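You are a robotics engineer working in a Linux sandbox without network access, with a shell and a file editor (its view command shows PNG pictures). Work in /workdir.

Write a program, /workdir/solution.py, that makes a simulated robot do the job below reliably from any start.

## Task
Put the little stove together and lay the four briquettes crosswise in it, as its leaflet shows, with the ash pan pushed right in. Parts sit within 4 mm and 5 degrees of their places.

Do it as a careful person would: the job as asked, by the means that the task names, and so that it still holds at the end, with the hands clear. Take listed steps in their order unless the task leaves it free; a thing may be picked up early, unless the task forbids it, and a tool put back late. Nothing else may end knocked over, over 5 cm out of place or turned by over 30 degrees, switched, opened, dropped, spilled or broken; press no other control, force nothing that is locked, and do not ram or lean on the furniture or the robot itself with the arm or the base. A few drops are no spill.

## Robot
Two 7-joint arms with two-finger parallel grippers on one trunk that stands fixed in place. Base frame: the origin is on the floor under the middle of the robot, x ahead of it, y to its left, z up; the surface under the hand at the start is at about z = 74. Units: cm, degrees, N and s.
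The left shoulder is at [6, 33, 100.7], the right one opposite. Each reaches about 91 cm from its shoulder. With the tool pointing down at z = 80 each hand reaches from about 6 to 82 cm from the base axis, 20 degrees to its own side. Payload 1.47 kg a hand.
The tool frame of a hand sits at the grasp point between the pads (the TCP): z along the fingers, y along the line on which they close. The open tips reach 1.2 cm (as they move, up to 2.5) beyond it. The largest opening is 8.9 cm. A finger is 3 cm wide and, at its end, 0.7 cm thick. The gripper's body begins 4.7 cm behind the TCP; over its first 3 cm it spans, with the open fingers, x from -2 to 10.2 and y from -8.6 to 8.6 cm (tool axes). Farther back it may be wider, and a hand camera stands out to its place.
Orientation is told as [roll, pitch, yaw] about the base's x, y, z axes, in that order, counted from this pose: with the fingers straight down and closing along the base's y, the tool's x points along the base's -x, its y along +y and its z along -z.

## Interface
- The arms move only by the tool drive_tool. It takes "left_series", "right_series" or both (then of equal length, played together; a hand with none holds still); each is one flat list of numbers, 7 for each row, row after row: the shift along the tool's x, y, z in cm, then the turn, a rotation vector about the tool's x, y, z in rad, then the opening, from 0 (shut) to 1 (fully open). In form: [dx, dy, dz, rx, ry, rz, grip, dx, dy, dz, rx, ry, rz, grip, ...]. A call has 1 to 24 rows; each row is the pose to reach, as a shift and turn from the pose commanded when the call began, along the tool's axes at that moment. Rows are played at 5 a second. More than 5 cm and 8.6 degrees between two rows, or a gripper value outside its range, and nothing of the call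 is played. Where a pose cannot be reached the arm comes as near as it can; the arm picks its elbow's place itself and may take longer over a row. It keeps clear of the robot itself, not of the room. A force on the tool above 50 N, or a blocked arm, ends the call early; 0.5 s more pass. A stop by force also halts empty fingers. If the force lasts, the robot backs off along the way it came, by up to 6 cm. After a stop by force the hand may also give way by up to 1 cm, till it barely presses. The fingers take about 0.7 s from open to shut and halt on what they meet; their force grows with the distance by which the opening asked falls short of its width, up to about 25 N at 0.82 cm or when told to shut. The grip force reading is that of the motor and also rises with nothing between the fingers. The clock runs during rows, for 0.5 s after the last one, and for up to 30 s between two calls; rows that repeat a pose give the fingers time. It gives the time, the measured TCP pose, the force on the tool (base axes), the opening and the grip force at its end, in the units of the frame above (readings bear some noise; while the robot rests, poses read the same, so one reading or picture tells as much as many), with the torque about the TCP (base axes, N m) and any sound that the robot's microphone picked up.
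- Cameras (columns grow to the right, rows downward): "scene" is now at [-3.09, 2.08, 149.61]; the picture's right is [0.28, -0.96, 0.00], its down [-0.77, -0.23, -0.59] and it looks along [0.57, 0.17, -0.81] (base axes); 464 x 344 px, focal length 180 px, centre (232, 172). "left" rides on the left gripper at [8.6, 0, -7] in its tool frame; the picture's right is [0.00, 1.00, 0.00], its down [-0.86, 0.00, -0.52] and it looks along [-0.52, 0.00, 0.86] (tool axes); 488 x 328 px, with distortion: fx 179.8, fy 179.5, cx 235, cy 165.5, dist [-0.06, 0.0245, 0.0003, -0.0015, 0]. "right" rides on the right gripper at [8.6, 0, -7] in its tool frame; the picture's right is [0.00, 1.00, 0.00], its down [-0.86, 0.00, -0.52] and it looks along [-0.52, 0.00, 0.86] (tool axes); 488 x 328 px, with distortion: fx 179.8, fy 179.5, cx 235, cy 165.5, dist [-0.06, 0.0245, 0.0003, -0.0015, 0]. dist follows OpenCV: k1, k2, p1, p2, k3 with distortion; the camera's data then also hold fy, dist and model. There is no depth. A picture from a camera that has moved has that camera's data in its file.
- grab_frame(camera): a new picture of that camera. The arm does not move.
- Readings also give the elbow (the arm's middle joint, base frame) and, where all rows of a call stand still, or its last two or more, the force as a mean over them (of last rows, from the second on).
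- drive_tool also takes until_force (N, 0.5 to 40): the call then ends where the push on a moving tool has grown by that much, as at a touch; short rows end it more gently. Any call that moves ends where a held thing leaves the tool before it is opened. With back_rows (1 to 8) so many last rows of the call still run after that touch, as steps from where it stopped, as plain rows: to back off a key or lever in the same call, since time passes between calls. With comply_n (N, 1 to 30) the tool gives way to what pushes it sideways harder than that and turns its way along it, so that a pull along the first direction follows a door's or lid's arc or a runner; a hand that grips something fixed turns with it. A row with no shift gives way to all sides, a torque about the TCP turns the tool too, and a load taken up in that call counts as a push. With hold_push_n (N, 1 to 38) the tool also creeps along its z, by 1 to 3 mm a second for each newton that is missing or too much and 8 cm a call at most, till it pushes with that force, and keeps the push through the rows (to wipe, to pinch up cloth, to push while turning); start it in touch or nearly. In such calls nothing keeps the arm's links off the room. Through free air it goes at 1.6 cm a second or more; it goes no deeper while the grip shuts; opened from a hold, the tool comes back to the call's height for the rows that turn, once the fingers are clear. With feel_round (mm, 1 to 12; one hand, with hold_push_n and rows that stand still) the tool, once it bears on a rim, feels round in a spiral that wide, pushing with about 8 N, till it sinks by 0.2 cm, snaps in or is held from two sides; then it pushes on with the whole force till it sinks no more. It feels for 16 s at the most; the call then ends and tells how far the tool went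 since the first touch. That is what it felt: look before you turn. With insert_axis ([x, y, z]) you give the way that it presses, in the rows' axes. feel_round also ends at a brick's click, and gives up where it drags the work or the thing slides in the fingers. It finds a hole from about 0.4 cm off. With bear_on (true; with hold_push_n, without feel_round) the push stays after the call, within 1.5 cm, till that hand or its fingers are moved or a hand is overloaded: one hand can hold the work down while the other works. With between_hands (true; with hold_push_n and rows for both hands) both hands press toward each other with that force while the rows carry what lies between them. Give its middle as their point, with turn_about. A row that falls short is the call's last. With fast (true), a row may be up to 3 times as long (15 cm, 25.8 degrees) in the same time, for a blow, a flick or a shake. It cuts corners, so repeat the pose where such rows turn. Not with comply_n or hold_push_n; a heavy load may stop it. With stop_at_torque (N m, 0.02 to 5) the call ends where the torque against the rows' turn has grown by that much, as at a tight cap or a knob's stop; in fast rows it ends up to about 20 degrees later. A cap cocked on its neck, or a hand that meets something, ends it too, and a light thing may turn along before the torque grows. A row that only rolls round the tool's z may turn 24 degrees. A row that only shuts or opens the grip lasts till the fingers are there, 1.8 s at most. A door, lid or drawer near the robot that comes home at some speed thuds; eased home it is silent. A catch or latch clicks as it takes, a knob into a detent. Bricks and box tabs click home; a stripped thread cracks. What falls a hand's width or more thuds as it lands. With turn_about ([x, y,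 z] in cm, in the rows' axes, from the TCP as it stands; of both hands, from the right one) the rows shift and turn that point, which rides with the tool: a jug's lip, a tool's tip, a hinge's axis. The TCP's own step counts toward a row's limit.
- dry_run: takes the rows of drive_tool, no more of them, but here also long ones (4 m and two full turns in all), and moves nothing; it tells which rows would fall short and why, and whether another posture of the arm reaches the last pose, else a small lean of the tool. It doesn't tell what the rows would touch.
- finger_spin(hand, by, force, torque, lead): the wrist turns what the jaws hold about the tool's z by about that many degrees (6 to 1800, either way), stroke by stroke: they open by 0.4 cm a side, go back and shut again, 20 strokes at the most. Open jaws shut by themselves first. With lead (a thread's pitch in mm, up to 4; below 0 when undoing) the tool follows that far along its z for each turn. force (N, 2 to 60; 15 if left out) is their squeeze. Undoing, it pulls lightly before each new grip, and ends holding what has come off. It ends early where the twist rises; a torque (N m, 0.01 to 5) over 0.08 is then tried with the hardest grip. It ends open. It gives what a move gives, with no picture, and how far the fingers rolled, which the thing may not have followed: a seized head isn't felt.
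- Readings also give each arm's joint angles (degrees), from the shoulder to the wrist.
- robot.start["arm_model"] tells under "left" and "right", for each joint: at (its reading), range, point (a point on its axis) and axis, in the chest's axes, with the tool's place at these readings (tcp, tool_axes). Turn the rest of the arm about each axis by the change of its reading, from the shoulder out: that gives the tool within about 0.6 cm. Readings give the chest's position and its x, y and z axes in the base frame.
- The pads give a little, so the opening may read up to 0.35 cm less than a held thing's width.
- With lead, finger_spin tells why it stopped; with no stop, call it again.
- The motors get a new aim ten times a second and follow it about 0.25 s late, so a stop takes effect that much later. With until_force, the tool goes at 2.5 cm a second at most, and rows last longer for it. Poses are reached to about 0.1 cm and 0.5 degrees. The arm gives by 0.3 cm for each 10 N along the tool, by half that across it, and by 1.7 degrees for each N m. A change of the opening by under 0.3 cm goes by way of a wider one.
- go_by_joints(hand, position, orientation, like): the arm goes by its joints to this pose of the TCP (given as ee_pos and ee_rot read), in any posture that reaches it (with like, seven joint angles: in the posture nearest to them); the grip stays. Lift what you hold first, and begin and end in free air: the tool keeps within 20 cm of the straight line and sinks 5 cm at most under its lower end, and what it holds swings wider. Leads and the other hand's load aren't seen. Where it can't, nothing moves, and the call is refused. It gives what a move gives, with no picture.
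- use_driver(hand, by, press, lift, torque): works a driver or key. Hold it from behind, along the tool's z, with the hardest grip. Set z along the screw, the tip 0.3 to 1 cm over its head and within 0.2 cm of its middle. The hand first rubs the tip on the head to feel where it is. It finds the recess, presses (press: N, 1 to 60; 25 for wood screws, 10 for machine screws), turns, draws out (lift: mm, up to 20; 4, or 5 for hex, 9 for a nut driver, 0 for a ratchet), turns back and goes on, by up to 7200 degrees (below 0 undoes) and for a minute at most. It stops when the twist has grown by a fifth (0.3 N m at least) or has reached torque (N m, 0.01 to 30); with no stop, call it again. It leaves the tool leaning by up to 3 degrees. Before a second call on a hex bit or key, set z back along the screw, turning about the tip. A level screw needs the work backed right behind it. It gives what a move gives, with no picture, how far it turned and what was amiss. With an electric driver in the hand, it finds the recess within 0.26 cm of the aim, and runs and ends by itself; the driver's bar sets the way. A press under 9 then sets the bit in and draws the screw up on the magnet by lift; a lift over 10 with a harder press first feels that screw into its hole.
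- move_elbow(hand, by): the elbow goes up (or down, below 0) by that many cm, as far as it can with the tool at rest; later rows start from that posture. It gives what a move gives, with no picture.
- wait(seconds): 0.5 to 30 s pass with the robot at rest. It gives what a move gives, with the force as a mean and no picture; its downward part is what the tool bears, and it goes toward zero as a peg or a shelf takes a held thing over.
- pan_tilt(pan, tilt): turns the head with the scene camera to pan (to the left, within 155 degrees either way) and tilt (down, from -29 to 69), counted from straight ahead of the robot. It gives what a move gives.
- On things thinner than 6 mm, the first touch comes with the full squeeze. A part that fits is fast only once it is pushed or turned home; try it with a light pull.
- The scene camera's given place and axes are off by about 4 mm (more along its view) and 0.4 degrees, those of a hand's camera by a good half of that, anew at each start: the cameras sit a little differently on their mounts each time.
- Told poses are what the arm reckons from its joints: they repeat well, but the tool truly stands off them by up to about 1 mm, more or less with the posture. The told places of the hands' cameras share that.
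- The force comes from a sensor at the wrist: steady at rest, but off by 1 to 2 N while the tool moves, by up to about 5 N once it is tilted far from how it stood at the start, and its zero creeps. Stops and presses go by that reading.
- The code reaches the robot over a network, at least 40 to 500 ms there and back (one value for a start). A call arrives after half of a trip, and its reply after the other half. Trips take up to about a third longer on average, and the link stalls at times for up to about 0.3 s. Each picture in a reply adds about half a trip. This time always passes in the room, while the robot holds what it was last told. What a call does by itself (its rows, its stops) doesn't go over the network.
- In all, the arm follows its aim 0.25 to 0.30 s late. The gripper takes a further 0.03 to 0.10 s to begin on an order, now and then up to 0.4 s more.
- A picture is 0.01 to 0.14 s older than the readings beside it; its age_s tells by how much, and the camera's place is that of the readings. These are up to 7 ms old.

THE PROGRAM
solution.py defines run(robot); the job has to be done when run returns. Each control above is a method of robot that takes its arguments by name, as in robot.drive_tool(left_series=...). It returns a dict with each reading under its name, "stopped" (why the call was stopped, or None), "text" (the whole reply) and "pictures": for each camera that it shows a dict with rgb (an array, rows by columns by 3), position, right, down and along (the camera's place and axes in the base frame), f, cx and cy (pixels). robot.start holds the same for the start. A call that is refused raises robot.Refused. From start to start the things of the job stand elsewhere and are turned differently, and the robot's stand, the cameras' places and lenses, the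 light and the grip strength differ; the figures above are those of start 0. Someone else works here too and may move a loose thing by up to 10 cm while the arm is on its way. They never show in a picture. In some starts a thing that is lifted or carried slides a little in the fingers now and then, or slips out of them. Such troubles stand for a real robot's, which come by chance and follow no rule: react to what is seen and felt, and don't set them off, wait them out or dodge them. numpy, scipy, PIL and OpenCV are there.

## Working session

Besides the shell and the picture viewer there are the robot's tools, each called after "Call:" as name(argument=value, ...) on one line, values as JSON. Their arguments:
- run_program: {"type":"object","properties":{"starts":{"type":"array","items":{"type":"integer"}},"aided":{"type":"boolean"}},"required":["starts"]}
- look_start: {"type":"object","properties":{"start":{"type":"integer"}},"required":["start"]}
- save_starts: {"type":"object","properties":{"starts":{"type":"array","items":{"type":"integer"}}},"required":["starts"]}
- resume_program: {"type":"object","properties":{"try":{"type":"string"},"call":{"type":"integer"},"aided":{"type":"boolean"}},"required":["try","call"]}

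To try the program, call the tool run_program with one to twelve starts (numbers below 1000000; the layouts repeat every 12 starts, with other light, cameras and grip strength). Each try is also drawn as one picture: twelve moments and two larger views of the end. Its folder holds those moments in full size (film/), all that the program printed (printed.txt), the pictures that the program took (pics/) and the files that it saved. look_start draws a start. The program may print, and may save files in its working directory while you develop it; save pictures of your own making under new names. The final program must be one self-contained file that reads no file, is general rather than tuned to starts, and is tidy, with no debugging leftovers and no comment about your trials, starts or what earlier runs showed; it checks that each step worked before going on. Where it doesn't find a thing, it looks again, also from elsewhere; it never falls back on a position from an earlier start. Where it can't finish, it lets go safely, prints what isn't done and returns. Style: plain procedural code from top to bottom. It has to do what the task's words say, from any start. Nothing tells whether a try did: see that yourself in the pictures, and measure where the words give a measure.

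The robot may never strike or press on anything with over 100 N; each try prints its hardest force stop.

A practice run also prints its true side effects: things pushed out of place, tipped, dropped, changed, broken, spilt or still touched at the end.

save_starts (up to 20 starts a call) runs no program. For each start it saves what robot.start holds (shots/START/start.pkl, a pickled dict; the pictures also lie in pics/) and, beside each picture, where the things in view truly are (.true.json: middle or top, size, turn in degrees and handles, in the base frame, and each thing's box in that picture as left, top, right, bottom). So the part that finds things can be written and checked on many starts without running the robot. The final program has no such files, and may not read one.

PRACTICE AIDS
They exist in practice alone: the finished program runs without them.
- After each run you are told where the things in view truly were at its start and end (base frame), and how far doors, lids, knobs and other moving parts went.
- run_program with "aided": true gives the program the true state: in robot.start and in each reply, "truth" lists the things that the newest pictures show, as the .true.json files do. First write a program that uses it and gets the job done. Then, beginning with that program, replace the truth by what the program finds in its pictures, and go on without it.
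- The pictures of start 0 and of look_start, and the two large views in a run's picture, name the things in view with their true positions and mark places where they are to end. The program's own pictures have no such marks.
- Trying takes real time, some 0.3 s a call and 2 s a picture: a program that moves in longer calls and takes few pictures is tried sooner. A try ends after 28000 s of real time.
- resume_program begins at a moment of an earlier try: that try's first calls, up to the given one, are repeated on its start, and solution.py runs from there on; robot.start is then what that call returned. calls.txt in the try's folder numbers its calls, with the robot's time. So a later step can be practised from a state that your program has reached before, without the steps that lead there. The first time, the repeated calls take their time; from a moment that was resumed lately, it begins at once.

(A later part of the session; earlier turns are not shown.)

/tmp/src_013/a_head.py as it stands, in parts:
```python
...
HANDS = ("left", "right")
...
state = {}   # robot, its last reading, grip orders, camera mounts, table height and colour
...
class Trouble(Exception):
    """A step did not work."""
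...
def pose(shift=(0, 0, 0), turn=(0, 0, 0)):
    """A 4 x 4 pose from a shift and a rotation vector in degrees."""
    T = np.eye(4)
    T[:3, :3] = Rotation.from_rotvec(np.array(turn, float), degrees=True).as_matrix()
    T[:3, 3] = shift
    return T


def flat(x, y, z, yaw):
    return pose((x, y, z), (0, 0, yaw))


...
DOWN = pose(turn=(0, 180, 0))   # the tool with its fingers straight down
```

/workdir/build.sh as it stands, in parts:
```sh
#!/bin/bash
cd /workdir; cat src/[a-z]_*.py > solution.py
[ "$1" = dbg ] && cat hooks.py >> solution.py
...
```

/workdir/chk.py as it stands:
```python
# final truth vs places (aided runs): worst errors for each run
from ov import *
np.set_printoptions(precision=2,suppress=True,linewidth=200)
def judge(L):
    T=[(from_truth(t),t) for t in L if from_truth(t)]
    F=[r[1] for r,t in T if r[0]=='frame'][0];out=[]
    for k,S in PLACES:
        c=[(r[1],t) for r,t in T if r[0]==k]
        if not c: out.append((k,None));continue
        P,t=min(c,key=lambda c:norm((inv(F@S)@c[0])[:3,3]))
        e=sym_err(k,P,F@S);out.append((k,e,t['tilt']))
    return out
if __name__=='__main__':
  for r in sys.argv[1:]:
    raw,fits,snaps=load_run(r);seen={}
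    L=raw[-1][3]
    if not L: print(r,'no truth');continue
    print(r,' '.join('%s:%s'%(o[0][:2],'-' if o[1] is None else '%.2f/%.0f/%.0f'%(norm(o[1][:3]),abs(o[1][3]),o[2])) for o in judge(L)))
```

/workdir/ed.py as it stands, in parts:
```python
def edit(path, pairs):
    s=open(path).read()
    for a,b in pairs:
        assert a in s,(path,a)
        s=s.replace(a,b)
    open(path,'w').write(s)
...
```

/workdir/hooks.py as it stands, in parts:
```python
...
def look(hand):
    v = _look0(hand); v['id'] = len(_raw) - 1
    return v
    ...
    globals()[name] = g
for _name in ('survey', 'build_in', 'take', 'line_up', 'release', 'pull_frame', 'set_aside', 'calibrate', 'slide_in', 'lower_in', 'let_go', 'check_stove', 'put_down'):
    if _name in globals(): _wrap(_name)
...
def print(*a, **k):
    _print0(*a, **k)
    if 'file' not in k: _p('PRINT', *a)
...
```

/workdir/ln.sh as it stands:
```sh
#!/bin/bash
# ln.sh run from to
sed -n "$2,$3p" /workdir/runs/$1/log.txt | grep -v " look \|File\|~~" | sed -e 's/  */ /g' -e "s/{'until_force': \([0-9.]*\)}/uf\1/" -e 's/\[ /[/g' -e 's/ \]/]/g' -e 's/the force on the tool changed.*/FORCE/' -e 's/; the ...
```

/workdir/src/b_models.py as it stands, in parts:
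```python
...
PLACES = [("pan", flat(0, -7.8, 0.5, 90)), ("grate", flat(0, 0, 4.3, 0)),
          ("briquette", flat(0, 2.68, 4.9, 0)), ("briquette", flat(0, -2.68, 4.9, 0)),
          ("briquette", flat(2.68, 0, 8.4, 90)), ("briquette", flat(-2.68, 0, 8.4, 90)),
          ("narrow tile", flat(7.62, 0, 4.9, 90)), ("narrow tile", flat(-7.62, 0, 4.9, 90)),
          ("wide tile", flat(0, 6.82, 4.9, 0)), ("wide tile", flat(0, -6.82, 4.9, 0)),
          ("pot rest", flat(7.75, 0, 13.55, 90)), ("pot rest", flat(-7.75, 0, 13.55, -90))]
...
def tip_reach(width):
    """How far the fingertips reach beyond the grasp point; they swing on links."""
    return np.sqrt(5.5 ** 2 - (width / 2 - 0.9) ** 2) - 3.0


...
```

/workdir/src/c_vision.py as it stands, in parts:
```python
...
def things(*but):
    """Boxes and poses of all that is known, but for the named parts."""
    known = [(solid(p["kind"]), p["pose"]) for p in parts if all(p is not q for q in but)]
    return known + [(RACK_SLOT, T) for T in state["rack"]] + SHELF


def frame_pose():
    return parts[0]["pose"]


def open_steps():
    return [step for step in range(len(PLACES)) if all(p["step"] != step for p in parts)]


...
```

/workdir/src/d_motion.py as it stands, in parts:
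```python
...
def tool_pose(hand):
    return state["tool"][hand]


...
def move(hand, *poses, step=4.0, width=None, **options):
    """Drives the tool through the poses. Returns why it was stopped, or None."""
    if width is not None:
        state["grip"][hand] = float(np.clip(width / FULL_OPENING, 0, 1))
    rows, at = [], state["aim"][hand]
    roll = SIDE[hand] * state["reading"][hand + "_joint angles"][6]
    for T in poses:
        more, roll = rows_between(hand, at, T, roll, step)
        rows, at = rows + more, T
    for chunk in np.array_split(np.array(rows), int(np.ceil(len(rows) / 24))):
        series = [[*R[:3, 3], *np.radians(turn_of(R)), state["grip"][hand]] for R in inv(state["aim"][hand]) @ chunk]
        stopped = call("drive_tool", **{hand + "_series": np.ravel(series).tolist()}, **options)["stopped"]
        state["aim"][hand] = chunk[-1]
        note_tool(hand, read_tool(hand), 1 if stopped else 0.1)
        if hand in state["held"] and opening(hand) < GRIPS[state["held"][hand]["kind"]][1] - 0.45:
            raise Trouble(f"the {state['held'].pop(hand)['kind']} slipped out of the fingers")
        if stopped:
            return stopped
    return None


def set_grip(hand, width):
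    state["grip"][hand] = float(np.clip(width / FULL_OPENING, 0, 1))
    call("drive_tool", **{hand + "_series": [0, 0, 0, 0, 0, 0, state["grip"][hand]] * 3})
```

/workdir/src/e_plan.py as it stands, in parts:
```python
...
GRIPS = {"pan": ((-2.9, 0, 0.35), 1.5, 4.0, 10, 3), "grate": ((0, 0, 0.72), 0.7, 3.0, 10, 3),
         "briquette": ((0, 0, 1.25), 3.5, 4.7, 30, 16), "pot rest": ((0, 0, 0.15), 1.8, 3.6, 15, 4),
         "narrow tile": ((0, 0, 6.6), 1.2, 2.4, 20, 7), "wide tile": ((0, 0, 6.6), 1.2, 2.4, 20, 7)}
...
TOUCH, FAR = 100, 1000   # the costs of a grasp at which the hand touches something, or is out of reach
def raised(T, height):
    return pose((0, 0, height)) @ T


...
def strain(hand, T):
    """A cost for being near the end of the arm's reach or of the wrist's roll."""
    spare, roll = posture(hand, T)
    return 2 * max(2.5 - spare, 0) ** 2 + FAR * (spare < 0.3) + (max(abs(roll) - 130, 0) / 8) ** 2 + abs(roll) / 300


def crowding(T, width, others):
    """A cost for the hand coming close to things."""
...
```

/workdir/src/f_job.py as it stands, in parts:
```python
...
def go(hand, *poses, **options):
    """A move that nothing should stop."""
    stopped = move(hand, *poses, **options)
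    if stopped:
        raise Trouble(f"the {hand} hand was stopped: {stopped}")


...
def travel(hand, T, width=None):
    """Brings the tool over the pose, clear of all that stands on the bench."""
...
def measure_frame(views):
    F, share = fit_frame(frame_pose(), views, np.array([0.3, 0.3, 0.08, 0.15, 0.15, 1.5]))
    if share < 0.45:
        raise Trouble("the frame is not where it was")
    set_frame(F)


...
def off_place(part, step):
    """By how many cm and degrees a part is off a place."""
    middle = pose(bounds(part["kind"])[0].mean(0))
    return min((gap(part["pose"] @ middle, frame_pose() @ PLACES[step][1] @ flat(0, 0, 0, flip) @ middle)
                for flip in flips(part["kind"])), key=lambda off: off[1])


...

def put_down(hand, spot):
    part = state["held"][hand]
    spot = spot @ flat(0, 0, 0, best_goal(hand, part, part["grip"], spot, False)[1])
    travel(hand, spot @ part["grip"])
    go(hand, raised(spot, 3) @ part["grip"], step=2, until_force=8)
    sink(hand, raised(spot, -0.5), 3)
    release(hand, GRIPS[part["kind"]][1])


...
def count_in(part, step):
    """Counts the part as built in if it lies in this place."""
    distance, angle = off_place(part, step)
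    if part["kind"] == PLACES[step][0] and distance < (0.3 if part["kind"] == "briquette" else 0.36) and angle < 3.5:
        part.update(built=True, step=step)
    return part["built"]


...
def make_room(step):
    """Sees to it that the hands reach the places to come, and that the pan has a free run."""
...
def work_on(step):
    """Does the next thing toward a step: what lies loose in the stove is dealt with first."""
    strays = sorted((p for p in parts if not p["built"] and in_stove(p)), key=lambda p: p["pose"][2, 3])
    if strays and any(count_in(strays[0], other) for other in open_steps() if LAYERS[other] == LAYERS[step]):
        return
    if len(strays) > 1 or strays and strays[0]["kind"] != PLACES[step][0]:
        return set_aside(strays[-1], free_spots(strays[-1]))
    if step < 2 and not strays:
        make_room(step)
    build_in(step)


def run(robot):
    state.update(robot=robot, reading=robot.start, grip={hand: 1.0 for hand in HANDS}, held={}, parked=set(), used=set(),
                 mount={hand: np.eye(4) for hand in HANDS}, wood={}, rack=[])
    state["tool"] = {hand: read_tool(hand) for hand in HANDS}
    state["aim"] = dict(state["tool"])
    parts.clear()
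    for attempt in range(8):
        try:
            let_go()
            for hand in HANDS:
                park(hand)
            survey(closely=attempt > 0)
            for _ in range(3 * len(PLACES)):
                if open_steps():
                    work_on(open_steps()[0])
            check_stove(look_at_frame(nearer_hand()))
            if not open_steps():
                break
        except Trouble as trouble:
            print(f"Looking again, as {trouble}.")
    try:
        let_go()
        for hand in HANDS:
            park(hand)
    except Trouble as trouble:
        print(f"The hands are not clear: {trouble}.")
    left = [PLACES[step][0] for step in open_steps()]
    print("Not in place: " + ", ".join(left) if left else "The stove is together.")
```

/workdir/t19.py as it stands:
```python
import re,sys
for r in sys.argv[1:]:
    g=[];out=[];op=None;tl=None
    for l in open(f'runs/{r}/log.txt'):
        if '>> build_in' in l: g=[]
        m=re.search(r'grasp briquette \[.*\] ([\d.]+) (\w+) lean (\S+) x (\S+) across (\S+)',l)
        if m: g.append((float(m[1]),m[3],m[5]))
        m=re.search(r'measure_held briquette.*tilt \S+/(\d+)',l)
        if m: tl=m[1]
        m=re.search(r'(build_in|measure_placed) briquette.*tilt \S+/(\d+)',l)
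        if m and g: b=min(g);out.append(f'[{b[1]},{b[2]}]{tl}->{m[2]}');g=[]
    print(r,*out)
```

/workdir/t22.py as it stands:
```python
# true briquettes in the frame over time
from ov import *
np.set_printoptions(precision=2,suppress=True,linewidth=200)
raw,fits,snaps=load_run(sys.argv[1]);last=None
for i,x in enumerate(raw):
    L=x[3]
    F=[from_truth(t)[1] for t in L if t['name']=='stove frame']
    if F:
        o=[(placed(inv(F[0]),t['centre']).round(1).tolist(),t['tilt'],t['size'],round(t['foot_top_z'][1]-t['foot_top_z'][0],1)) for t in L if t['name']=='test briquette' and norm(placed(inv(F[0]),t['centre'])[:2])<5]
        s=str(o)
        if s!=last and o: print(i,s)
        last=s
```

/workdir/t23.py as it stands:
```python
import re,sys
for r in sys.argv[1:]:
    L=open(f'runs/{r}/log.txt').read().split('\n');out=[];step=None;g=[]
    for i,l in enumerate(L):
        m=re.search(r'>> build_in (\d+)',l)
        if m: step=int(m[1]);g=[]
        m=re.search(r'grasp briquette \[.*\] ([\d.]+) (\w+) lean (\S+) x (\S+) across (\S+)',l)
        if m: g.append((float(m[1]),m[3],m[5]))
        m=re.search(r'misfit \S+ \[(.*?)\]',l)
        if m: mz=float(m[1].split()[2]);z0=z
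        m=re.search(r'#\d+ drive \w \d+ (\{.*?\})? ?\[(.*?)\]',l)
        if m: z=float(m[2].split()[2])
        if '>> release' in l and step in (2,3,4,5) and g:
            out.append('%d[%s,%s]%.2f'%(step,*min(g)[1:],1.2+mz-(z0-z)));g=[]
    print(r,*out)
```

```bash
cd /workdir && cat ed.py && cat > /tmp/e1.py <<'E'
import sys; sys.path.insert(0,'/workdir')
from ed import *
edit('/workdir/src/d_motion.py',[('''            raise Trouble(f"the {state['held'].pop(hand)['kind']} slipped out of the fingers")
''','''            lost = state["held"].pop(hand)
            set_grip(hand, GRIPS[lost["kind"]][2])
            raise Trouble(f"the {lost['kind']} slipped out of the fingers")
''')])
edit('/workdir/src/f_job.py',[('''def put_down(hand, spot):''','''def push_pan(pan):
    """Pushes the pan right in, with shut fingers against the end of its handle."""
    home, options = frame_pose() @ PLACES[0][1], []
    start = pose((min((inv(home) @ pan["pose"])[0, 3], 0) - 1.5, 0, 0))
    for hand, yaw, lean in itertools.product(HANDS, (90, 270), range(-10, 30, 5)):
        press = pose((-5.5, 0, 1.5), (0, -lean, 0)) @ flat(0, 0, 0, yaw) @ DOWN @ pose((0, 0, -tip_reach(0)))
        tools = [raised(home @ start @ press, 8), home @ start @ press, home @ press]
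        cost = max(strain(hand, T) + crowding(T, 0, things(pan)) for T in tools)
        options.append((cost + abs(lean) / 5 + 3 * (hand in state["parked"]), hand, press))
    cost, hand, press = min(options, key=lambda option: option[0])
    if cost >= TOUCH:
        return
    travel(hand, home @ start @ press, 0)
    measure_frame([look(hand)])
    home = frame_pose() @ PLACES[0][1]
    go(hand, raised(home @ start @ press, 3), home @ start @ press, step=1.5, until_force=6)
    move(hand, home @ pose((1, 0, 0)) @ press, step=0.2, until_force=3.5)
    pan["pose"] = home @ pose((min((inv(home) @ tool_pose(hand) @ inv(press))[0, 3], 0), 0, 0))
    print("push", inv(home) @ tool_pose(hand) @ inv(press)[:, 3], file=_LOG)
    go(hand, home @ start @ press, raised(home @ start @ press, 5), step=1.5)


def put_down(hand, spot):'''),
('''    if step < 2 and not strays:
        make_room(step)
''','''    if step < 2 and len(open_steps()) == len(PLACES) - step and not strays:
        make_room(step)
        if step:
            push_pan(next(p for p in parts if p["step"] == 0))
'''),
('''    if len(strays) > 1 or strays''','''    if step == 0 and strays and strays[0]["kind"] == "pan" and off_place(strays[0], 0)[0] < 8:
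        push_pan(strays[0])
        if count_in(strays[0], 0):
            return
    if len(strays) > 1 or strays'''),
('range(8):\n        try:','range(14):\n        try:'),
])
edit('/workdir/hooks.py',[("'check_stove', 'put_down')","'check_stove', 'put_down', 'push_pan')")])
E
python /tmp/e1.py && ./build.sh dbg
```

```text
def edit(path, pairs):
    s=open(path).read()
    for a,b in pairs:
        assert a in s,(path,a)
        s=s.replace(a,b)
    open(path,'w').write(s)
def between(path,a,b,new):
    s=open(path).read();i=s.index(a);j=s.index(b,i) if b else len(s)
    open(path,'w').write(s[:i]+new+s[j:])
1546 solution.py
```

Call:
run_program(starts=[13,14,15,16,17,18], aided=true)

```text
start 13: the program ran to its end; ended at 804 s after 378 calls; force stops 0; side effects: none; picture: runs/015_start13/film.png
truly, at the start (base frame, cm): stove frame middle [63.5, 8.5, 81.5], turned -87.0 degrees; ash pan middle [41.7, 25.3, 75.8], turned -79.0 degrees; grate middle [46.4, 46.9, 74.8], turned -16.0 degrees; test briquette middle [72.8, -4.5, 75.7], turned -3.0 degrees; test briquette middle [71.6, -10.3, 75.7], turned -179.0 degrees; test briquette middle [72.1, -16.2, 75.7], turned -5.0 degrees; test briquette middle [74.6, -22.7, 75.7], turned -171.0 degrees; narrow clay tile middle [65.5, 36.0, 79.0], turned -76.0 degrees; narrow clay tile middle [68.8, 36.8, 79.0], turned -76.0 degrees; wide clay tile middle [72.2, 37.6, 79.0], turned -76.0 degrees; wide clay tile middle [75.5, 38.4, 79.0], turned -76.0 degrees; pot rest middle [47.1, -11.4, 75.0], turned 22.0 degrees; pot rest middle [60.1, -14.1, 75.0], turned -167.0 degrees; guide plate middle [51.3, -59.0, 75.7], turned -90.0 degrees; plate rest middle [51.3, -59.0, 74.6], turned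 -90.0 degrees; press base middle [62.5, -59.0, 79.4], turned -90.0 degrees
truly, at the end (base frame, cm): stove frame middle [50.3, 11.9, 81.5], turned -57.0 degrees; ash pan middle [48.7, 10.7, 76.3], turned -57.0 degrees; grate middle [51.8, 12.8, 79.2], turned -57.0 degrees; test briquette middle [53.9, 14.3, 80.7], turned -56.0 degrees; test briquette middle [53.2, 10.6, 84.2], turned -146.0 degrees; test briquette middle [49.6, 11.3, 80.7], turned -57.0 degrees; test briquette middle [50.1, 15.0, 84.2], turned -147.0 degrees; narrow clay tile middle [55.9, 6.5, 83.2], turned 33.0 degrees; narrow clay tile middle [47.6, 19.3, 83.2], turned 33.0 degrees; wide clay tile middle [57.5, 16.5, 83.2], turned -57.0 degrees; wide clay tile middle [46.1, 9.1, 83.2], turned -56.0 degrees; pot rest middle [54.9, 8.1, 88.6], turned -57.0 degrees; pot rest middle [48.6, 17.6, 88.6], turned 123.0 degrees; guide plate middle [51.3, -59.0, 75.7], turned -90.0 degrees; plate rest middle [51.3, -59.0, 74.6], turned -90.0 degrees; wrapped briquette middle [42.0, 73.7, 75.9], turned 4.0 degrees
Looking again, as the briquette does not sit right.
The stove is together.

start 14: the program ran to its end; ended at 627 s after 352 calls; force stops 0; side effects: none; picture: runs/015_start14/film.png
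truly, at the start (base frame, cm): stove frame middle [65.8, 10.5, 81.5], turned -91.0 degrees; ash pan middle [42.8, 14.8, 75.8], turned -89.0 degrees; grate middle [32.1, 32.0, 74.8], turned -167.0 degrees; test briquette middle [71.9, -3.6, 75.7], turned -2.0 degrees; test briquette middle [73.3, -9.4, 75.7], turned 179.0 degrees; test briquette middle [73.0, -15.3, 75.7], turned 3.0 degrees; test briquette middle [70.8, -24.4, 75.7], turned -178.0 degrees; narrow clay tile middle [60.3, 37.3, 79.0], turned -108.0 degrees; narrow clay tile middle [63.5, 36.3, 79.0], turned -108.0 degrees; wide clay tile middle [66.8, 35.3, 79.0], turned -108.0 degrees; wide clay tile middle [70.0, 34.3, 79.0], turned -108.0 degrees; pot rest middle [33.8, -1.0, 75.0], turned 52.0 degrees; pot rest middle [58.1, -9.3, 75.0], turned 150.0 degrees; press pipe middle [58.5, -30.5, 77.7], turned -90.0 degrees; ejector disc middle [50.5, -31.5, 74.8], turned -90.0 degrees; press pipe middle [66.5, -30.0, 77.7], turned -90.0 degrees
truly, at the end (base frame, cm): stove frame middle [51.6, 11.1, 81.5], turned -45.0 degrees; ash pan middle [50.3, 9.6, 76.3], turned -45.0 degrees; grate middle [52.9, 12.2, 79.2], turned 135.0 degrees; test briquette middle [54.8, 14.1, 80.7], turned -45.0 degrees; test briquette middle [51.0, 14.2, 84.2], turned -135.0 degrees; test briquette middle [54.9, 10.5, 84.2], turned 45.0 degrees; test briquette middle [50.9, 10.4, 80.7], turned -46.0 degrees; narrow clay tile middle [58.2, 6.9, 83.2], turned -136.0 degrees; narrow clay tile middle [47.5, 17.8, 83.2], turned -135.0 degrees; wide clay tile middle [57.7, 17.0, 83.2], turned 135.0 degrees; wide clay tile middle [48.0, 7.5, 83.2], turned 135.0 degrees; pot rest middle [56.9, 8.2, 88.6], turned -45.0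 degrees; pot rest middle [48.9, 16.4, 88.6], turned 135.0 degrees; guide plate middle [51.3, -59.0, 75.7], turned -90.0 degrees; plate rest middle [51.3, -59.0, 74.6], turned -90.0 degrees; wrapped briquette middle [42.0, 73.7, 75.9], turned 4.0 degrees
The stove is together.

start 15: the program ran to its end; ended at 782 s after 416 calls; force stops 0; side effects: none; picture: runs/015_start15/film.png
truly, at the start (base frame, cm): stove frame middle [66.2, 2.8, 81.5], turned -89.0 degrees; ash pan middle [39.3, 14.8, 75.8], turned -48.0 degrees; grate middle [50.9, 39.8, 74.8], turned 165.0 degrees; test briquette middle [72.0, -9.3, 75.7], turned 0.0 degrees; test briquette middle [72.9, -14.9, 75.7], turned 175.0 degrees; test briquette middle [75.6, -20.7, 75.7], turned 2.0 degrees; test briquette middle [71.4, -27.6, 75.7], turned -170.0 degrees; narrow clay tile middle [64.7, 25.3, 79.0], turned -67.0 degrees; narrow clay tile middle [67.8, 26.7, 79.0], turned -67.0 degrees; wide clay tile middle [70.9, 28.0, 79.0], turned -67.0 degrees; wide clay tile middle [74.1, 29.4, 79.0], turned -67.0 degrees; pot rest middle [42.6, -8.4, 75.0], turned 93.0 degrees; pot rest middle [58.2, -16.8, 75.0], turned -161.0 degrees; wrapped briquette middle [42.0, 68.7, 75.9], turned 4.0 degrees; address label middle [59.5, 80.5, 81.5], turned -90.0 degrees; wrapped briquette middle [42.0, 76.1, 75.9], turned 2.0 degrees
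truly, at the end (base frame, cm): stove frame middle [50.6, 11.5, 81.5], turned -68.0 degrees; ash pan middle [48.8, 10.7, 76.3], turned -68.0 degrees; grate middle [52.4, 12.1, 79.2], turned 112.0 degrees; test briquette middle [49.8, 11.2, 80.7], turned 113.0 degrees; test briquette middle [53.3, 9.7, 84.2], turned -158.0 degrees; test briquette middle [51.4, 14.7, 84.2], turned 22.0 degrees; test briquette middle [54.7, 13.3, 80.7], turned -68.0 degrees; narrow clay tile middle [55.2, 5.1, 83.2], turned 22.0 degrees; narrow clay tile middle [49.4, 19.3, 83.2], turned 22.0 degrees; wide clay tile middle [58.6, 14.7, 83.2], turned -68.0 degrees; wide clay tile middle [46.0, 9.6, 83.2], turned 112.0 degrees; pot rest middle [50.1, 17.5, 88.6], turned 113.0 degrees; pot rest middle [54.4, 6.9, 88.6], turned -68.0 degrees; wrapped briquette middle [42.0, 68.7, 75.9], turned 4.0 degrees; guide plate middle [51.3, -64.0, 75.7], turned -90.0 degrees; ejector disc middle [50.0, -44.5, 74.8], turned -90.0 degrees
Looking again, as the pot rest slipped out of the fingers.
The stove is together.

start 16: the program ran to its end; ended at 819 s after 378 calls; force stops 0; side effects: none; picture: runs/015_start16/film.png
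truly, at the start (base frame, cm): stove frame middle [66.5, -1.3, 81.5], turned -96.0 degrees; ash pan middle [43.6, 17.7, 75.8], turned 141.0 degrees; grate middle [53.1, 39.4, 74.8], turned 7.0 degrees; test briquette middle [72.0, -14.3, 75.7], turned 0.0 degrees; test briquette middle [72.2, -20.3, 75.7], turned 176.0 degrees; test briquette middle [74.1, -26.0, 75.7], turned 3.0 degrees; test briquette middle [70.9, -33.6, 75.7], turned -173.0 degrees; narrow clay tile middle [66.2, 30.2, 79.0], turned -91.0 degrees; narrow clay tile middle [69.6, 30.1, 79.0], turned -91.0 degrees; wide clay tile middle [73.0, 30.0, 79.0], turned -91.0 degrees; wide clay tile middle [76.4, 29.9, 79.0], turned -91.0 degrees; pot rest middle [37.0, -15.4, 75.0], turned 104.0 degrees; pot rest middle [53.6, -22.2, 75.0], turned 172.0 degrees; wrapped briquette middle [42.0, 63.7, 75.9], turned 4.0 degrees; wrapped briquette middle [42.0, 71.1, 75.9], turned 2.0 degrees; firelighter box middle [58.0, 63.5, 75.5], turned -2.0 degrees
truly, at the end (base frame, cm): stove frame middle [58.3, 3.2, 81.5], turned -75.0 degrees; ash pan middle [56.4, 2.7, 76.3], turned -75.0 degrees; grate middle [60.0, 3.7, 79.2], turned -75.0 degrees; test briquette middle [62.4, 4.4, 80.7], turned 105.0 degrees; test briquette middle [60.7, 1.1, 84.2], turned -165.0 degrees; test briquette middle [59.4, 6.3, 84.2], turned 14.0 degrees; test briquette middle [57.4, 3.1, 80.7], turned -75.0 degrees; narrow clay tile middle [61.9, -3.7, 83.2], turned 15.0 degrees; narrow clay tile middle [58.1, 11.1, 83.2], turned 15.0 degrees; wide clay tile middle [66.6, 5.4, 83.2], turned 105.0 degrees; wide clay tile middle [53.4, 1.9, 83.2], turned -75.0 degrees; pot rest middle [58.5, 9.2, 88.6], turned 105.0 degrees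; pot rest middle [61.4, -1.8, 88.6], turned -75.0 degrees; wrapped briquette middle [42.0, 63.7, 75.9], turned 4.0 degrees; ejector disc middle [50.0, -49.5, 74.8], turned -90.0 degrees; wrapped briquette middle [42.0, 71.1, 75.9], turned 2.0 degrees
The stove is together.

start 17: the program ran to its end; ended at 2452 s after 835 calls; force stops 0; side effects: none; picture: runs/015_start17/film.png
truly, at the start (base frame, cm): stove frame middle [67.5, -1.2, 81.5], turned -93.0 degrees; ash pan middle [45.8, 14.1, 75.8], turned -99.0 degrees; grate middle [43.6, 34.2, 74.8], turned -155.0 degrees; test briquette middle [73.6, -14.7, 75.7], turned 3.0 degrees; test briquette middle [70.2, -20.2, 75.7], turned -178.0 degrees; test briquette middle [72.0, -25.9, 75.7], turned 0.0 degrees; test briquette middle [59.7, -29.6, 75.7], turned -169.0 degrees; narrow clay tile middle [66.9, 29.5, 79.0], turned -90.0 degrees; narrow clay tile middle [70.3, 29.5, 79.0], turned -90.0 degrees; wide clay tile middle [73.7, 29.5, 79.0], turned -90.0 degrees; wide clay tile middle [77.1, 29.5, 79.0], turned -90.0 degrees; pot rest middle [43.4, -2.8, 75.0], turned -66.0 degrees; pot rest middle [48.8, -25.8, 75.0], turned -8.0 degrees; address label middle [59.5, 75.5, 81.5], turned -90.0 degrees; wrapped briquette middle [42.0, 63.7, 75.9], turned 4.0 degrees; wrapped briquette middle [42.0, 71.1, 75.9], turned 2.0 degrees
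truly, at the end (base frame, cm): stove frame middle [45.6, 15.2, 81.5], turned -65.0 degrees; ash pan middle [43.8, 14.4, 76.3], turned -65.0 degrees; grate middle [47.2, 16.0, 79.2], turned 115.0 degrees; test briquette middle [73.6, -14.7, 75.7], turned 3.0 degrees; test briquette middle [70.2, -20.2, 75.7], turned -178.0 degrees; test briquette middle [71.3, -26.1, 75.7], turned -13.0 degrees; test briquette middle [49.6, 17.1, 80.7], turned -65.0 degrees; narrow clay tile middle [66.9, 29.5, 79.0], turned -90.0 degrees; narrow clay tile middle [70.3, 29.5, 79.0], turned -90.0 degrees; wide clay tile middle [73.7, 29.5, 79.0], turned -90.0 degrees; wide clay tile middle [77.1, 29.5, 79.0], turned -90.0 degrees; pot rest middle [43.4, -2.8, 75.0], turned -66.0 degrees; pot rest middle [48.8, -25.8, 75.0], turned -8.0 degrees; wrapped briquette middle [42.0, 63.7, 75.9], turned 4.0 degrees; wrapped briquette middle [42.0, 71.1, 75.9], turned 2.0 degrees; ejector disc middle [50.0, -49.5, 74.8], turned -90.0 degrees
e tool got.
Looking again, as the right hand was stopped: stopped in row 11 (right hand): the force on the tool changed by as much as was asked; the commanded pose now lies on the row's line, as far along as the tool got.
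Looking again, as the right hand was stopped: stopped in row 11 (right hand): the force on the tool changed by as much as was asked; the commanded pose now lies on the row's line, as far along as the tool got.
Looking again, as the right hand was stopped: stopped in row 11 (right hand): the force on the tool changed by as much as was asked; the commanded pose now lies on the row's line, as far along as the tool got.
Looking again, as the right hand was stopped: stopped in row 11 (right hand): the force on the tool changed by as much as was asked; the commanded pose now lies on the row's line, as far along as the tool got.
Looking again, as the right hand was stopped: stopped in row 11 (right hand): the force on the tool changed by as much as was asked; the commanded pose now lies on the row's line, as far along as the tool got.
Looking again, as the right hand was stopped: stopped in row 11 (right hand): the force on the tool changed by as much as was asked; the commanded pose now lies on the row's line, as far along as the tool got.
Looking again, as the right hand was stopped: stopped in row 11 (right hand): the force on the tool changed by as much as was asked; the commanded pose now lies on the row's line, as far along as the tool got.
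Looking again, as the right hand was stopped: stopped in row 11 (right hand): the force on the tool changed by as much as was asked; the commanded pose now lies on the row's line, as far along as the tool got.
Looking again, as the right hand was stopped: stopped in row 11 (right hand): the force on the tool changed by as much as was asked; the commanded pose now lies on the row's line, as far along as the tool got.
Looking again, as the right hand was stopped: stopped in row 11 (right hand): the force on the tool changed by as much as was asked; the commanded pose now lies on the row's line, as far along as the tool got.
Looking again, as the right hand was stopped: stopped in row 11 (right hand): the force on the tool changed by as much as was asked; the commanded pose now lies on the row's line, as far along as the tool got.
Looking again, as the briquette is not where it was.
Not in place: briquette, briquette, briquette, briquette, narrow tile, narrow tile, wide tile, wide tile, pot rest, pot rest

start 18: the program ran to its end; ended at 856 s after 389 calls; force stops 0; side effects: none; picture: runs/015_start18/film.png
truly, at the start (base frame, cm): stove frame middle [65.2, 9.0, 81.5], turned -90.0 degrees; ash pan middle [54.7, 27.0, 75.8], turned -90.0 degrees; grate middle [49.3, 45.7, 74.8], turned 134.0 degrees; test briquette middle [64.8, -3.9, 75.7], turned -11.0 degrees; test briquette middle [73.1, -13.3, 75.7], turned -109.0 degrees; test briquette middle [60.1, -18.7, 75.7], turned -81.0 degrees; test briquette middle [72.0, -21.7, 75.7], turned -180.0 degrees; narrow clay tile middle [66.9, 39.5, 79.0], turned -90.0 degrees; narrow clay tile middle [70.3, 39.5, 79.0], turned -90.0 degrees; wide clay tile middle [73.7, 39.5, 79.0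], turned -90.0 degrees; wide clay tile middle [77.1, 39.5, 79.0], turned -90.0 degrees; pot rest middle [48.8, -15.2, 75.0], turned 28.0 degrees; pot rest middle [39.2, 7.0, 75.0], turned -19.0 degrees; press pipe middle [58.5, -30.5, 77.7], turned -90.0 degrees; ejector disc middle [50.5, -31.5, 74.8], turned -90.0 degrees; press pipe middle [66.5, -30.0, 77.7], turned -90.0 degrees
truly, at the end (base frame, cm): stove frame middle [53.7, 10.6, 81.5], turned -50.0 degrees; ash pan middle [52.2, 9.3, 76.3], turned -50.0 degrees; grate middle [55.2, 11.6, 79.2], turned 130.0 degrees; test briquette middle [57.3, 13.3, 80.7], turned -50.0 degrees; test briquette middle [53.1, 10.1, 80.7], turned -51.0 degrees; test briquette middle [56.8, 9.6, 84.2], turned -141.0 degrees; test briquette middle [53.3, 13.7, 84.2], turned -141.0 degrees; narrow clay tile middle [60.0, 5.8, 83.2], turned 40.0 degrees; narrow clay tile middle [50.3, 17.6, 83.2], turned 39.0 degrees; wide clay tile middle [60.4, 16.0, 83.2], turned 130.0 degrees; wide clay tile middle [49.8, 7.2, 83.2], turned -50.0 degrees; pot rest middle [51.5, 16.1, 88.6], turned 130.0 degrees; pot rest middle [58.7, 7.3, 88.6], turned -50.0 degrees; guide plate middle [51.3, -59.0, 75.7], turned -90.0 degrees; plate rest middle [51.3, -59.0, 74.6], turned -90.0 degrees; wrapped briquette middle [42.0, 73.7, 75.9], turned 4.0 degrees
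The stove is together.
```

```bash
cd /workdir && python chk.py 015_start{13,14,15,16,18}; grep -h "^push" runs/015_*/log.txt; grep -n "PRINT" runs/015_start17/log.txt | cut -c1-150 | head -5; n=$(grep -n "PRINT" runs/015_start17/log.txt | head -1 | cut -d: -f1); ./ln.sh 015_start17 $((n-32)) $n
```

```text
015_start13 pa:0.14/0/0 gr:0.12/0/0 br:0.15/1/0 br:0.16/0/0 br:0.10/1/0 br:0.25/0/0 na:0.11/0/0 na:0.12/0/0 wi:0.12/0/0 wi:0.12/1/0 po:0.07/0/0 po:0.09/0/0
015_start14 pa:0.14/0/0 gr:0.18/0/0 br:0.18/0/0 br:0.12/1/0 br:0.20/0/0 br:0.12/0/0 na:0.11/1/0 na:0.13/0/0 wi:0.19/0/0 wi:0.10/0/0 po:0.11/0/0 po:0.12/0/0
015_start15 pa:0.07/0/0 gr:0.21/0/0 br:0.17/0/0 br:0.13/1/0 br:0.13/0/0 br:0.22/0/0 na:0.16/0/0 na:0.13/0/0 wi:0.11/0/0 wi:0.14/0/0 po:0.08/0/0 po:0.06/1/0
015_start16 pa:0.02/0/0 gr:0.11/0/0 br:0.21/0/0 br:0.17/0/0 br:0.11/0/0 br:0.16/1/0 na:0.12/0/0 na:0.16/0/0 wi:0.10/0/0 wi:0.10/0/0 po:0.11/0/0 po:0.06/0/0
015_start18 pa:0.05/0/0 gr:0.23/0/0 br:0.27/0/0 br:0.18/1/0 br:0.13/1/0 br:0.13/1/0 na:0.15/0/0 na:0.19/1/0 wi:0.20/0/0 wi:0.17/0/0 po:0.07/0/0 po:0.15/0/0
push [-0.51  0.05 -0.01  1.  ]
push [-0.61  0.2  -0.05  1.  ]
push [-0.67  0.16 -0.05  1.  ]
push [-0.62 -0.04  0.01  1.  ]
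push [-0.56 -0.04 -0.02  1.  ]
push [-0.61  0.01  0.    1.  ]
285: 499.5 PRINT Looking again, as the briquette does not sit right.
353: 626.5 PRINT Looking again, as the right hand was stopped: stopped in row 11 (right hand): the force on the tool changed by as much as was asked; 
438: 779.5 PRINT Looking again, as the right hand was stopped: stopped in row 11 (right hand): the force on the tool changed by as much as was asked; 
523: 934.0 PRINT Looking again, as the right hand was stopped: stopped in row 11 (right hand): the force on the tool changed by as much as was asked; 
608:1087.6 PRINT Looking again, as the right hand was stopped: stopped in row 11 (right hand): the force on the tool changed by as much as was asked; 
 463.5 fit37 loose briquette share 0.85 moved [-0.04 0.03 -0.] [-0. -0. 1.04] ERR [0.03 -0.09 -0.01] -0.2 tilt 0.0/0
 463.5 fit38 loose briquette share 0.85 moved [-0. 0. -0.] [-0. -0. 0.] ERR [0.03 -0.09 -0.01] -0.2 tilt 0.0/0
 470.8 #171 r 4 uf8 [59.71 -29.86 82.29] [-3.9 5.1 -169.5] F [-0.7 -1.1 0.1] op 4.68 
 470.8 fit39 loose briquette share 0.90 moved [0.01 -0.06 -0.] [0. -0. -0.22] ERR [0.02 -0.03 -0.01] -0.4 tilt 0.0/0
 470.8 fit40 loose briquette share 0.85 moved [0. -0. -0.] [0. -0. -0.] ERR [0.02 -0.03 -0.02] -0.4 tilt 0.0/0
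 474.4 #173 r 6 uf6 [59.63 -29.66 77.77] [-4. 4.7 -169.6] F [0. -1.2 0.1] op 4.68 
 476.2 #174 r 3 [59.65 -29.66 77.73] [-4. 4.6 -169.6] F [-0.7 -1.3 0.2] op 3.51 
 476.2 fit41 take briquette share 0.76 moved [-0.01 -0.01 0.03] [-0.02 0.05 -0.11] ERR [0.05 -0.02 0.03] -0.4 tilt 0.0/1
 479.0 #176 r 5 [59.68 -29.71 80.77] [-4. 4.6 -169.6] F [-0.4 -1.1 -0.7] op 3.51 
 479.0 >> lower_in right 
 481.0 #177 r 5 [59.63 -29.71 95.04] [-4. 4.5 -169.6] F [-0.5 -1.3 -0.9] op 3.51 
 485.2 #178 r 15 [49.71 17.13 95.17] [-3.6 5. -66.] F [-0.3 -0.2 -0.9] op 3.51 
 485.2 fit42 held briquette share 0.66 moved [0.04 -0. 0.04] [-0.01 -0. -0.06] ERR [-0.12 -0. 0.11] 0.1 tilt 0.7/1
 485.2 fit43 frame frame share 0.78 moved [0.02 0.02 -0.06] [-0. -0.05 0.14] ERR [-0.09 0.02 -0.03] -0.4 tilt 0.2/0
 485.2 >> line_up right False
 491.6 #180 r 12 uf6 [49.78 17.04 83.8] [-3.6 4.9 -65.6] F [-0.1 -0.2 -1.] op 3.51 
 491.6 fit44 held briquette share 0.66 moved [0. 0.01 0.] [0.02 0. -0.04] ERR [-0.11 0.05 -0.02] -0.3 tilt 0.6/1
 491.6 fit45 frame frame share 0.84 moved [-0. -0.01 0.01] [-0.14 -0.03 0.04] ERR [-0.09 0. -0.02] -0.4 tilt 0.1/0
 491.6 misfit 0.02 [-0.02 -0.02 -0.] [-0.41 -0.27 0.01]
 493.8 #182 r 1 uf3 [49.75 17.03 83.7] [-3.6 4.9 -65.6] F [-0.2 -0.5 -0.9] op 3.51 
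 495.9 #183 r 5 uf3 [49.73 17.04 82.73] [-3.6 4.9 -65.6] F [0.1 -0.1 0.] op 3.51 stopped in row 5 (right hand): FORCE
 495.9 >> release right 
 497.8 #184 r 3 [49.73 17.02 82.74] [-3.8 4.9 -65.6] F [0.3 -0.3 -0.2] op 4.2 
 499.5 #185 r 3 [50.03 17.17 87.19] [-3.8 4.9 -65.6] F [0.1 -0.3 -0.5] op 4.2 
 499.5 fit46 frame frame share 0.87 moved [0.01 -0.01 0.] [-0.03 -0.04 0.02] ERR [-0.08 -0.01 -0.02] -0.3 tilt 0.1/0
 499.5 fit47 placed briquette share 0.52 moved [0.59 0.11 -0.] [0. 0.05 0.31] ERR [-0.72 -0.07 -0.12] -0.0 tilt 0.1/0
 499.5 off_place 2 briquette 0.61 0.3
 499.5 PRINT Looking again, as the briquette does not sit right.
```

```bash
cd /workdir && n=$(grep -n "PRINT" runs/015_start13/log.txt | head -1 | cut -d: -f1); ./ln.sh 015_start13 $((n-42)) $n;  python t22.py 015_start13 | cut -c1-200 | head -8; python t23.py 015_start{13,14,15,16,18}; python t19.py 015_start{13,14,15,16,18}
```

```text
 328.0 >> build_in 3
 328.0 grasp briquette [72.02 -16.21] 9.0 right lean 10 x 0.1 across -8
 328.0 grasp briquette [74.62 -22.68] 12.8 right lean 15 x -0.1 across 8
 328.0 grasp briquette [71.62 -10.36] 9.2 right lean 10 x -0.1 across 8
 328.0 >> take briquette right 
 340.6 #137 l 3 [54.64 14.93 94.59] [7.9 14.8 125.3] F [-0.4 -0.3 -0.4] op 4.24 
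 344.4 #138 l 14 [35.97 55.03 105.99] [0. 0.2 -143.8] F [-0.4 -0.1 0.2] op 4.24 
 345.6 #139 go_by l 0 {'position': [36, 55, 106]} [35.98 55.03 106.01] [-0.1 0.2 -144.] F [-0.5 -0.4 -0.1] op 4.2 
 349.6 #140 r 12 [71.95 -17.33 94.67] [-8.2 9.9 172.6] F [-0.5 0.3 -0.7] op 4.68 
 349.6 fit46 loose briquette share 0.82 moved [0.04 0.01 0.] [0. -0. -0.37] ERR [-0.13 -0.03 -0.01] -1.1 tilt 0.0/0
 349.6 fit47 loose briquette share 0.82 moved [0. 0. 0.] [0. 0. -0.] ERR [-0.13 -0.03 -0.01] -1.1 tilt 0.0/0
 356.6 #142 r 5 uf8 [71.78 -17.01 82.32] [-8.2 9.9 172.6] F [-0.3 -0.5 -0.7] op 4.68 
 356.6 fit48 loose briquette share 0.84 moved [0.01 0.01 0.01] [0. -0. 0.04] ERR [-0.14 -0.04 0.] -1.1 tilt 0.0/0
 356.6 fit49 loose briquette share 0.80 moved [0. 0. 0.01] [-0. -0. 0.] ERR [-0.14 -0.04 0.01] -1.1 tilt 0.0/0
 359.7 #144 r 5 uf6 [71.91 -16.42 77.85] [-8.2 9.9 172.6] F [-0.5 0. -0.7] op 4.68 
 361.4 #145 r 3 [71.88 -16.42 77.84] [-8.2 9.9 172.6] F [-0.4 0.2 -0.9] op 3.56 
 361.4 fit50 take briquette share 0.65 moved [0.01 -0. 0.04] [-0.02 -0.09 -0.19] ERR [-0.14 -0.1 0.05] -0.2 tilt 0.1/1
 363.6 #147 r 5 [71.9 -16.42 80.85] [-8.2 9.8 172.6] F [-0.6 0.1 -1.4] op 3.56 
 363.6 >> lower_in right 
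 365.4 #148 r 5 [71.83 -16.37 95.09] [-8.2 9.7 172.6] F [-0.4 0.1 -1.9] op 3.56 
 368.7 #149 r 12 [49.19 11.34 95.08] [-8.1 9.7 121.7] F [0.2 0.4 -1.7] op 3.56 
 368.7 fit51 held briquette share 0.79 moved [-0.01 -0. 0.07] [-0.03 -0.02 -0.05] ERR [-0.06 -0.09 0.13] 0.1 tilt 0.1/1
 368.7 fit52 frame frame share 0.88 moved [0.03 0.02 -0.03] [0. -0.04 0.08] ERR [0.04 -0.08 0.01] 0.3 tilt 0.1/0
 368.7 >> line_up right False
 374.6 #151 r 12 uf6 [49.24 11.31 83.8] [-8.2 9.9 121.7] F [-0.8 0.2 -1.5] op 3.56 
 374.6 fit53 held briquette share 0.65 moved [0.02 -0. 0.05] [-0.02 -0.02 -0.03] ERR [-0.13 -0.04 0.05] 0.1 tilt 0.1/1
 374.6 fit54 frame frame share 0.86 moved [-0.08 0.01 0.06] [0.03 -0.04 -0.01] ERR [-0.04 -0.07 0.07] 0.3 tilt 0.1/0
 374.6 misfit 0.07 [-0.02 -0.06 -0.12] [0.06 0.05 -0.16]
 376.1 #153 r 1 uf3 [49.25 11.31 83.85] [-8.2 9.9 121.7] F [-0.3 0.6 -1.7] op 3.56 
 378.0 #154 r 5 uf3 [49.27 11.28 82.81] [-8.2 9.9 121.7] F [-0.5 0.8 -1.1] op 3.56 stopped in row 5 (right hand): FORCE
 378.0 >> release right 
 379.6 #155 r 3 [49.27 11.28 82.81] [-8.2 9.9 121.7] F [-0.7 0.4 -1.3] op 4.16 
 381.1 #156 r 3 [48.73 10.84 87.32] [-8.3 9.9 121.7] F [-0.5 0.6 -1.2] op 4.16 
 381.1 fit55 frame frame share 0.90 moved [0.01 0.03 -0.06] [0.01 0.06 0.04] ERR [-0.04 -0.04 0.01] 0.3 tilt 0.2/0
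 381.1 fit56 placed briquette share 0.53 moved [-0.34 0.54 -0.] [-0. -0.02 0.12] ERR [0.19 -0.64 -0.04] 0.4 tilt 0.1/0
 381.1 off_place 3 briquette 0.65 0.1
 381.1 PRINT Looking again, as the briquette does not sit right.
43 [([-0.1, 2.6, 18.9], 3, [10.0, 3.5, 3.5], 3.7)]
44 [([-0.1, 2.6, 7.7], 3, [10.0, 3.5, 3.5], 3.7)]
45 [([-0.1, 2.6, 6.7], 0, [10.0, 3.5, 3.5], 3.5)]
49 [([-0.1, 2.6, 6.7], 0, [10.0, 3.5, 3.5], 3.5), ([-0.0, -2.7, 19.0], 1, [10.0, 3.5, 3.5], 3.6)]
50 [([-0.1, 2.6, 6.7], 0, [10.0, 3.5, 3.5], 3.5), ([0.1, -2.7, 7.7], 1, [10.0, 3.5, 3.5], 3.5)]
51 [([-0.1, 2.6, 6.7], 0, [10.0, 3.5, 3.5], 3.5), ([0.1, -2.7, 6.7], 0, [10.0, 3.5, 3.5], 3.5)]
66 [([-0.1, 2.6, 6.7], 0, [10.0, 3.5, 3.5], 3.5), ([2.6, -0.1, 19.1], 0, [10.0, 3.5, 3.5], 3.5), ([0.1, -2.7, 6.7], 0, [10.0, 3.5, 3.5], 3.5)]
67 [([-0.1, 2.6, 6.7], 0, [10.0, 3.5, 3.5], 3.5), ([2.6, -0.1, 11.4], 0, [10.0, 3.5, 3.5], 3.5), ([0.1, -2.7, 6.7], 0, [10.0, 3.5, 3.5], 3.5)]
015_start13 2[15,8]0.17 3[10,-8]0.09 4[10,0]0.03 5[10,0]0.39
015_start14 2[10,8]0.07 3[5,8]0.02 4[15,0]0.09 5[15,0]-0.05
015_start15 2[10,-4]0.02 3[10,8]0.13 4[15,0]0.02 5[20,0]0.07
015_start16 2[10,-4]0.02 3[5,8]0.04 4[10,0]0.05 5[15,0]0.13
015_start18 2[5,8]0.10 3[-0,8]-0.03 4[-0,0]0.11 5[10,0]-0.04
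015_start13 [15,8]3->0 [10,-8]1->0 [10,0]0->0 [10,0]3->0
015_start14 [10,8]0->0 [5,8]1->0 [15,0]0->0 [15,0]1->0
015_start15 [10,-4]1->0 [10,8]0->0 [15,0]0->0 [20,0]0->0
015_start16 [10,-4]2->0 [5,8]0->0 [10,0]0->0 [15,0]0->0
015_start18 [5,8]1->0 [-0,8]0->0 [-0,0]0->0 [10,0]0->0
```

```bash
cd /workdir && ./ln.sh 015_start17 322 353 | cut -c1-180; ./ln.sh 015_start17 400 438 | grep -v "^ *[0-9.]* #.* op 8.8" | cut -c1-180; python ov.py 015_start17 2 2 47 44
```

```text
 568.0 off_place 1 grate 0.14 1.0
 568.0 found None [('fr', 47.2, 16.0, -65), ('pa', 40.1, 12.7, 24), ('gr', 47.2, 16.0, -65), ('na', 66.8, 29.6, 90), ('na', 70.2, 29.5, 90), ('wi', 73.7, 29.6, 89), ('wi', 77.0, 29
 568.0 >> build_in 2
 568.0 grasp briquette [71.99 -25.81] 7.3 right lean 10 x 0.1 across -8
 568.0 grasp briquette [73.57 -14.56] 13.9 right lean 15 x -0.1 across 0
 568.0 grasp briquette [70.2 -20.04] 11.5 right lean 5 x -0.0 across -4
 568.0 grasp briquette [44.57 61.71] 10.8 left lean 20 x -0.2 across 4
 568.0 >> take briquette right 
 592.9 #216 l 10 [36.07 54.83 106.04] [-0.2 0.2 -144.] F [-0.2 0. -0.1] op 8.88 
 595.5 #217 go_by l 0 {'position': [36, 55, 106]} [35.97 54.98 105.96] [-0.2 0.2 -144.] F [-0.2 -0.2 -0.4] op 8.88 
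 598.9 #218 r 11 [71.91 -26.71 94.45] [-7.9 9.5 177.5] F [-0.7 -1.7 0.2] op 4.65 
 598.9 fit51 loose briquette share 0.76 moved [0.01 0.02 -0.] [0. 0. -0.18] ERR [-0.02 0.07 -0.02] -1.3 tilt 0.0/0
 598.9 fit52 loose briquette share 0.75 moved [-0. 0. -0.] [0. 0. -0.] ERR [-0.02 0.07 -0.02] -1.3 tilt 0.0/0
 605.5 #220 r 5 uf8 [71.89 -26.77 82.31] [-8. 10. 177.5] F [-0.6 -1.7 0.6] op 4.65 
 605.5 fit53 loose briquette share 0.83 moved [0.03 0.01 0.] [0. -0. 0.53] ERR [-0.04 0.06 -0.02] -0.8 tilt 0.0/0
 605.5 fit54 loose briquette share 0.79 moved [0. 0. 0.01] [-0. -0. 0.01] ERR [-0.05 0.06 -0.01] -0.8 tilt 0.0/0
 609.1 #222 r 6 uf6 [71.91 -26.2 77.92] [-8. 10. 177.5] F [-0.7 -1.8 0.5] op 4.65 
 610.9 #223 r 3 [71.9 -26.19 77.95] [-8. 10.1 177.5] F [-0.9 -1.6 0.6] op 3.57 
 610.9 fit55 take briquette share 0.68 moved [0.01 -0.02 0.02] [-0.08 -0.04 -0.09] ERR [-0.06 0.08 -0.] 0.8 tilt 0.1/1
 613.8 #225 r 5 [71.92 -26.17 80.85] [-8. 10. 177.5] F [-0.6 -1.9 -0.6] op 3.57 
 613.8 >> lower_in right 
 615.8 #226 r 5 [71.91 -26.12 95.31] [-8. 10. 177.5] F [-0.6 -1.9 -0.5] op 3.57 
 620.4 #227 r 18 [49.9 17.1 95.51] [-6. 11. -66.5] F [0.3 -0.5 -1.2] op 3.57 
 620.4 fit56 held briquette share 0.75 moved [-0.01 -0.02 0.04] [-0.05 -0.02 -0.08] ERR [0.04 -0.04 0.1] 0.5 tilt 2.2/2
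 620.4 fit57 frame frame share 0.70 moved [-0.02 -0.05 0.] [-0.03 -0. -0.04] ERR [-0.11 -0.05 -0.01] -0.5 tilt 0.1/0
 620.4 >> line_up right False
 626.5 #229 r 12 uf6 [49.93 17.11 86.4] [-7.5 10.4 -66.8] F [0. -0.2 0.1] op 3.57 stopped in row 11 (right hand): FORCE
 626.5 PRINT Looking again, as the right hand was stopped: stopped in row 11 (right hand): FORCE
 715.6 fit64 find_again briquette share 0.88 moved [0. -0.04 -0.02] [0.04 -0.04 -0.49] ERR [-0.03 -0.11 -0.12] -0.3 tilt 0.3/0
 715.6 fit65 find_again briquette share 0.53 moved [-1.35 0.81 0.03] [-0.65 0.34 -2.21] ERR [-43.57 13.06 -4.96] 82.8 tilt 0.7/0
 715.6 fit66 find_again briquette share 0.52 moved [-0.02 0.03 -0.] [-0.02 0.05 -0.15] ERR [-43.6 13.05 -4.96] 82.7 tilt 0.8/0
 715.6 >> check_stove 
 715.6 fit67 placed pan share 0.57 moved [0.03 0. 0.03] [0.03 -0.05 -0.07] ERR [0.02 0.02 -0.01] -0.6 tilt 0.6/0
 715.6 off_place 0 pan 0.10 0.5
 715.6 fit68 placed grate share 0.65 moved [0.01 0. 0.03] [0.22 -0.58 -0.03] ERR [0.07 -0.06 0.05] -0.4 tilt 1.4/0
 715.6 off_place 1 grate 0.17 1.3
 715.6 found None [('fr', 47.1, 16.0, -65), ('pa', 40.1, 12.7, 24), ('gr', 47.2, 16.0, -65), ('na', 66.8, 29.6, 90), ('na', 70.2, 29.5, 90), ('wi', 73.7, 29.6, 89), ('wi', 77.0, 29
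 715.6 >> build_in 2
 715.6 grasp briquette [72.06 -25.75] 8.0 right lean 10 x 0.1 across -8
 715.6 grasp briquette [73.57 -14.58] 15.1 right lean 15 x -0.1 across -4
 715.6 grasp briquette [70.21 -20.03] 13.3 right lean 5 x -0.0 across -4
 715.6 grasp briquette [43. 62.03] 10.7 left lean 15 x -0.1 across 4
 715.6 >> take briquette right 
 750.9 #268 r 11 [71.99 -26.79 94.63] [-8.1 9.8 176.4] F [-0.9 -1.7 0.3] op 4.68 
 750.9 fit69 loose briquette share 0.78 moved [-0. -0.01 -0.] [0. 0. 0.09] ERR [-0.04 0.06 -0.02] -1.2 tilt 0.0/0
 750.9 fit70 loose briquette share 0.77 moved [-0. -0. -0.] [0. 0. 0.] ERR [-0.04 0.06 -0.02] -1.2 tilt 0.0/0
 758.5 #270 r 5 uf8 [72.02 -26.64 82.28] [-8.1 9.8 176.4] F [-1.1 -2. 0.4] op 4.68 
 758.5 fit71 loose briquette share 0.83 moved [0.04 0.04 0.] [-0. -0. 0.32] ERR [-0.08 0.02 -0.02] -0.9 tilt 0.0/0
 758.5 fit72 loose briquette share 0.82 moved [0. 0. 0.01] [-0. 0. 0.] ERR [-0.08 0.01 -0.01] -0.9 tilt 0.0/0
 762.2 #272 r 5 uf6 [71.92 -26.09 77.8] [-8.1 9.7 176.4] F [-0.8 -1.9 0.2] op 4.68 
 764.2 #273 r 3 [71.93 -26.1 77.85] [-8.1 9.8 176.4] F [-1.1 -1.9 0.3] op 3.57 
 764.2 fit73 take briquette share 0.70 moved [0. 0.01 0.01] [0.02 -0.05 -0.21] ERR [-0.08 0. -0.01] -0.4 tilt 0.1/0
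 767.0 #275 r 5 [71.89 -26.11 80.88] [-8.1 9.8 176.4] F [-1. -1.4 -0.7] op 3.57 
 767.0 >> lower_in right 
 769.0 #276 r 5 [71.86 -26.06 95.23] [-8.1 9.7 176.4] F [-0.8 -1.8 -0.7] op 3.57 
 773.6 #277 r 18 [49.84 17.18 95.24] [-5.9 10.7 -66.5] F [0.5 0. -1.1] op 3.57 
 773.6 fit74 held briquette share 0.75 moved [-0.02 -0.01 0.03] [-0.03 -0.01 -0.05] ERR [0.03 -0.03 0.09] 0.4 tilt 2.3/2
 773.6 fit75 frame frame share 0.72 moved [-0.02 -0.01 0.01] [-0.01 0.02 0.05] ERR [-0.1 -0.01 0.] -0.4 tilt 0.2/0
 773.6 >> line_up right False
 779.5 #279 r 12 uf6 [49.88 17.21 86.32] [-7.6 10. -66.4] F [0.1 -0.5 0.] op 3.57 stopped in row 11 (right hand): FORCE
 779.5 PRINT Looking again, as the right hand was stopped: stopped in row 11 (right hand): FORCE
```

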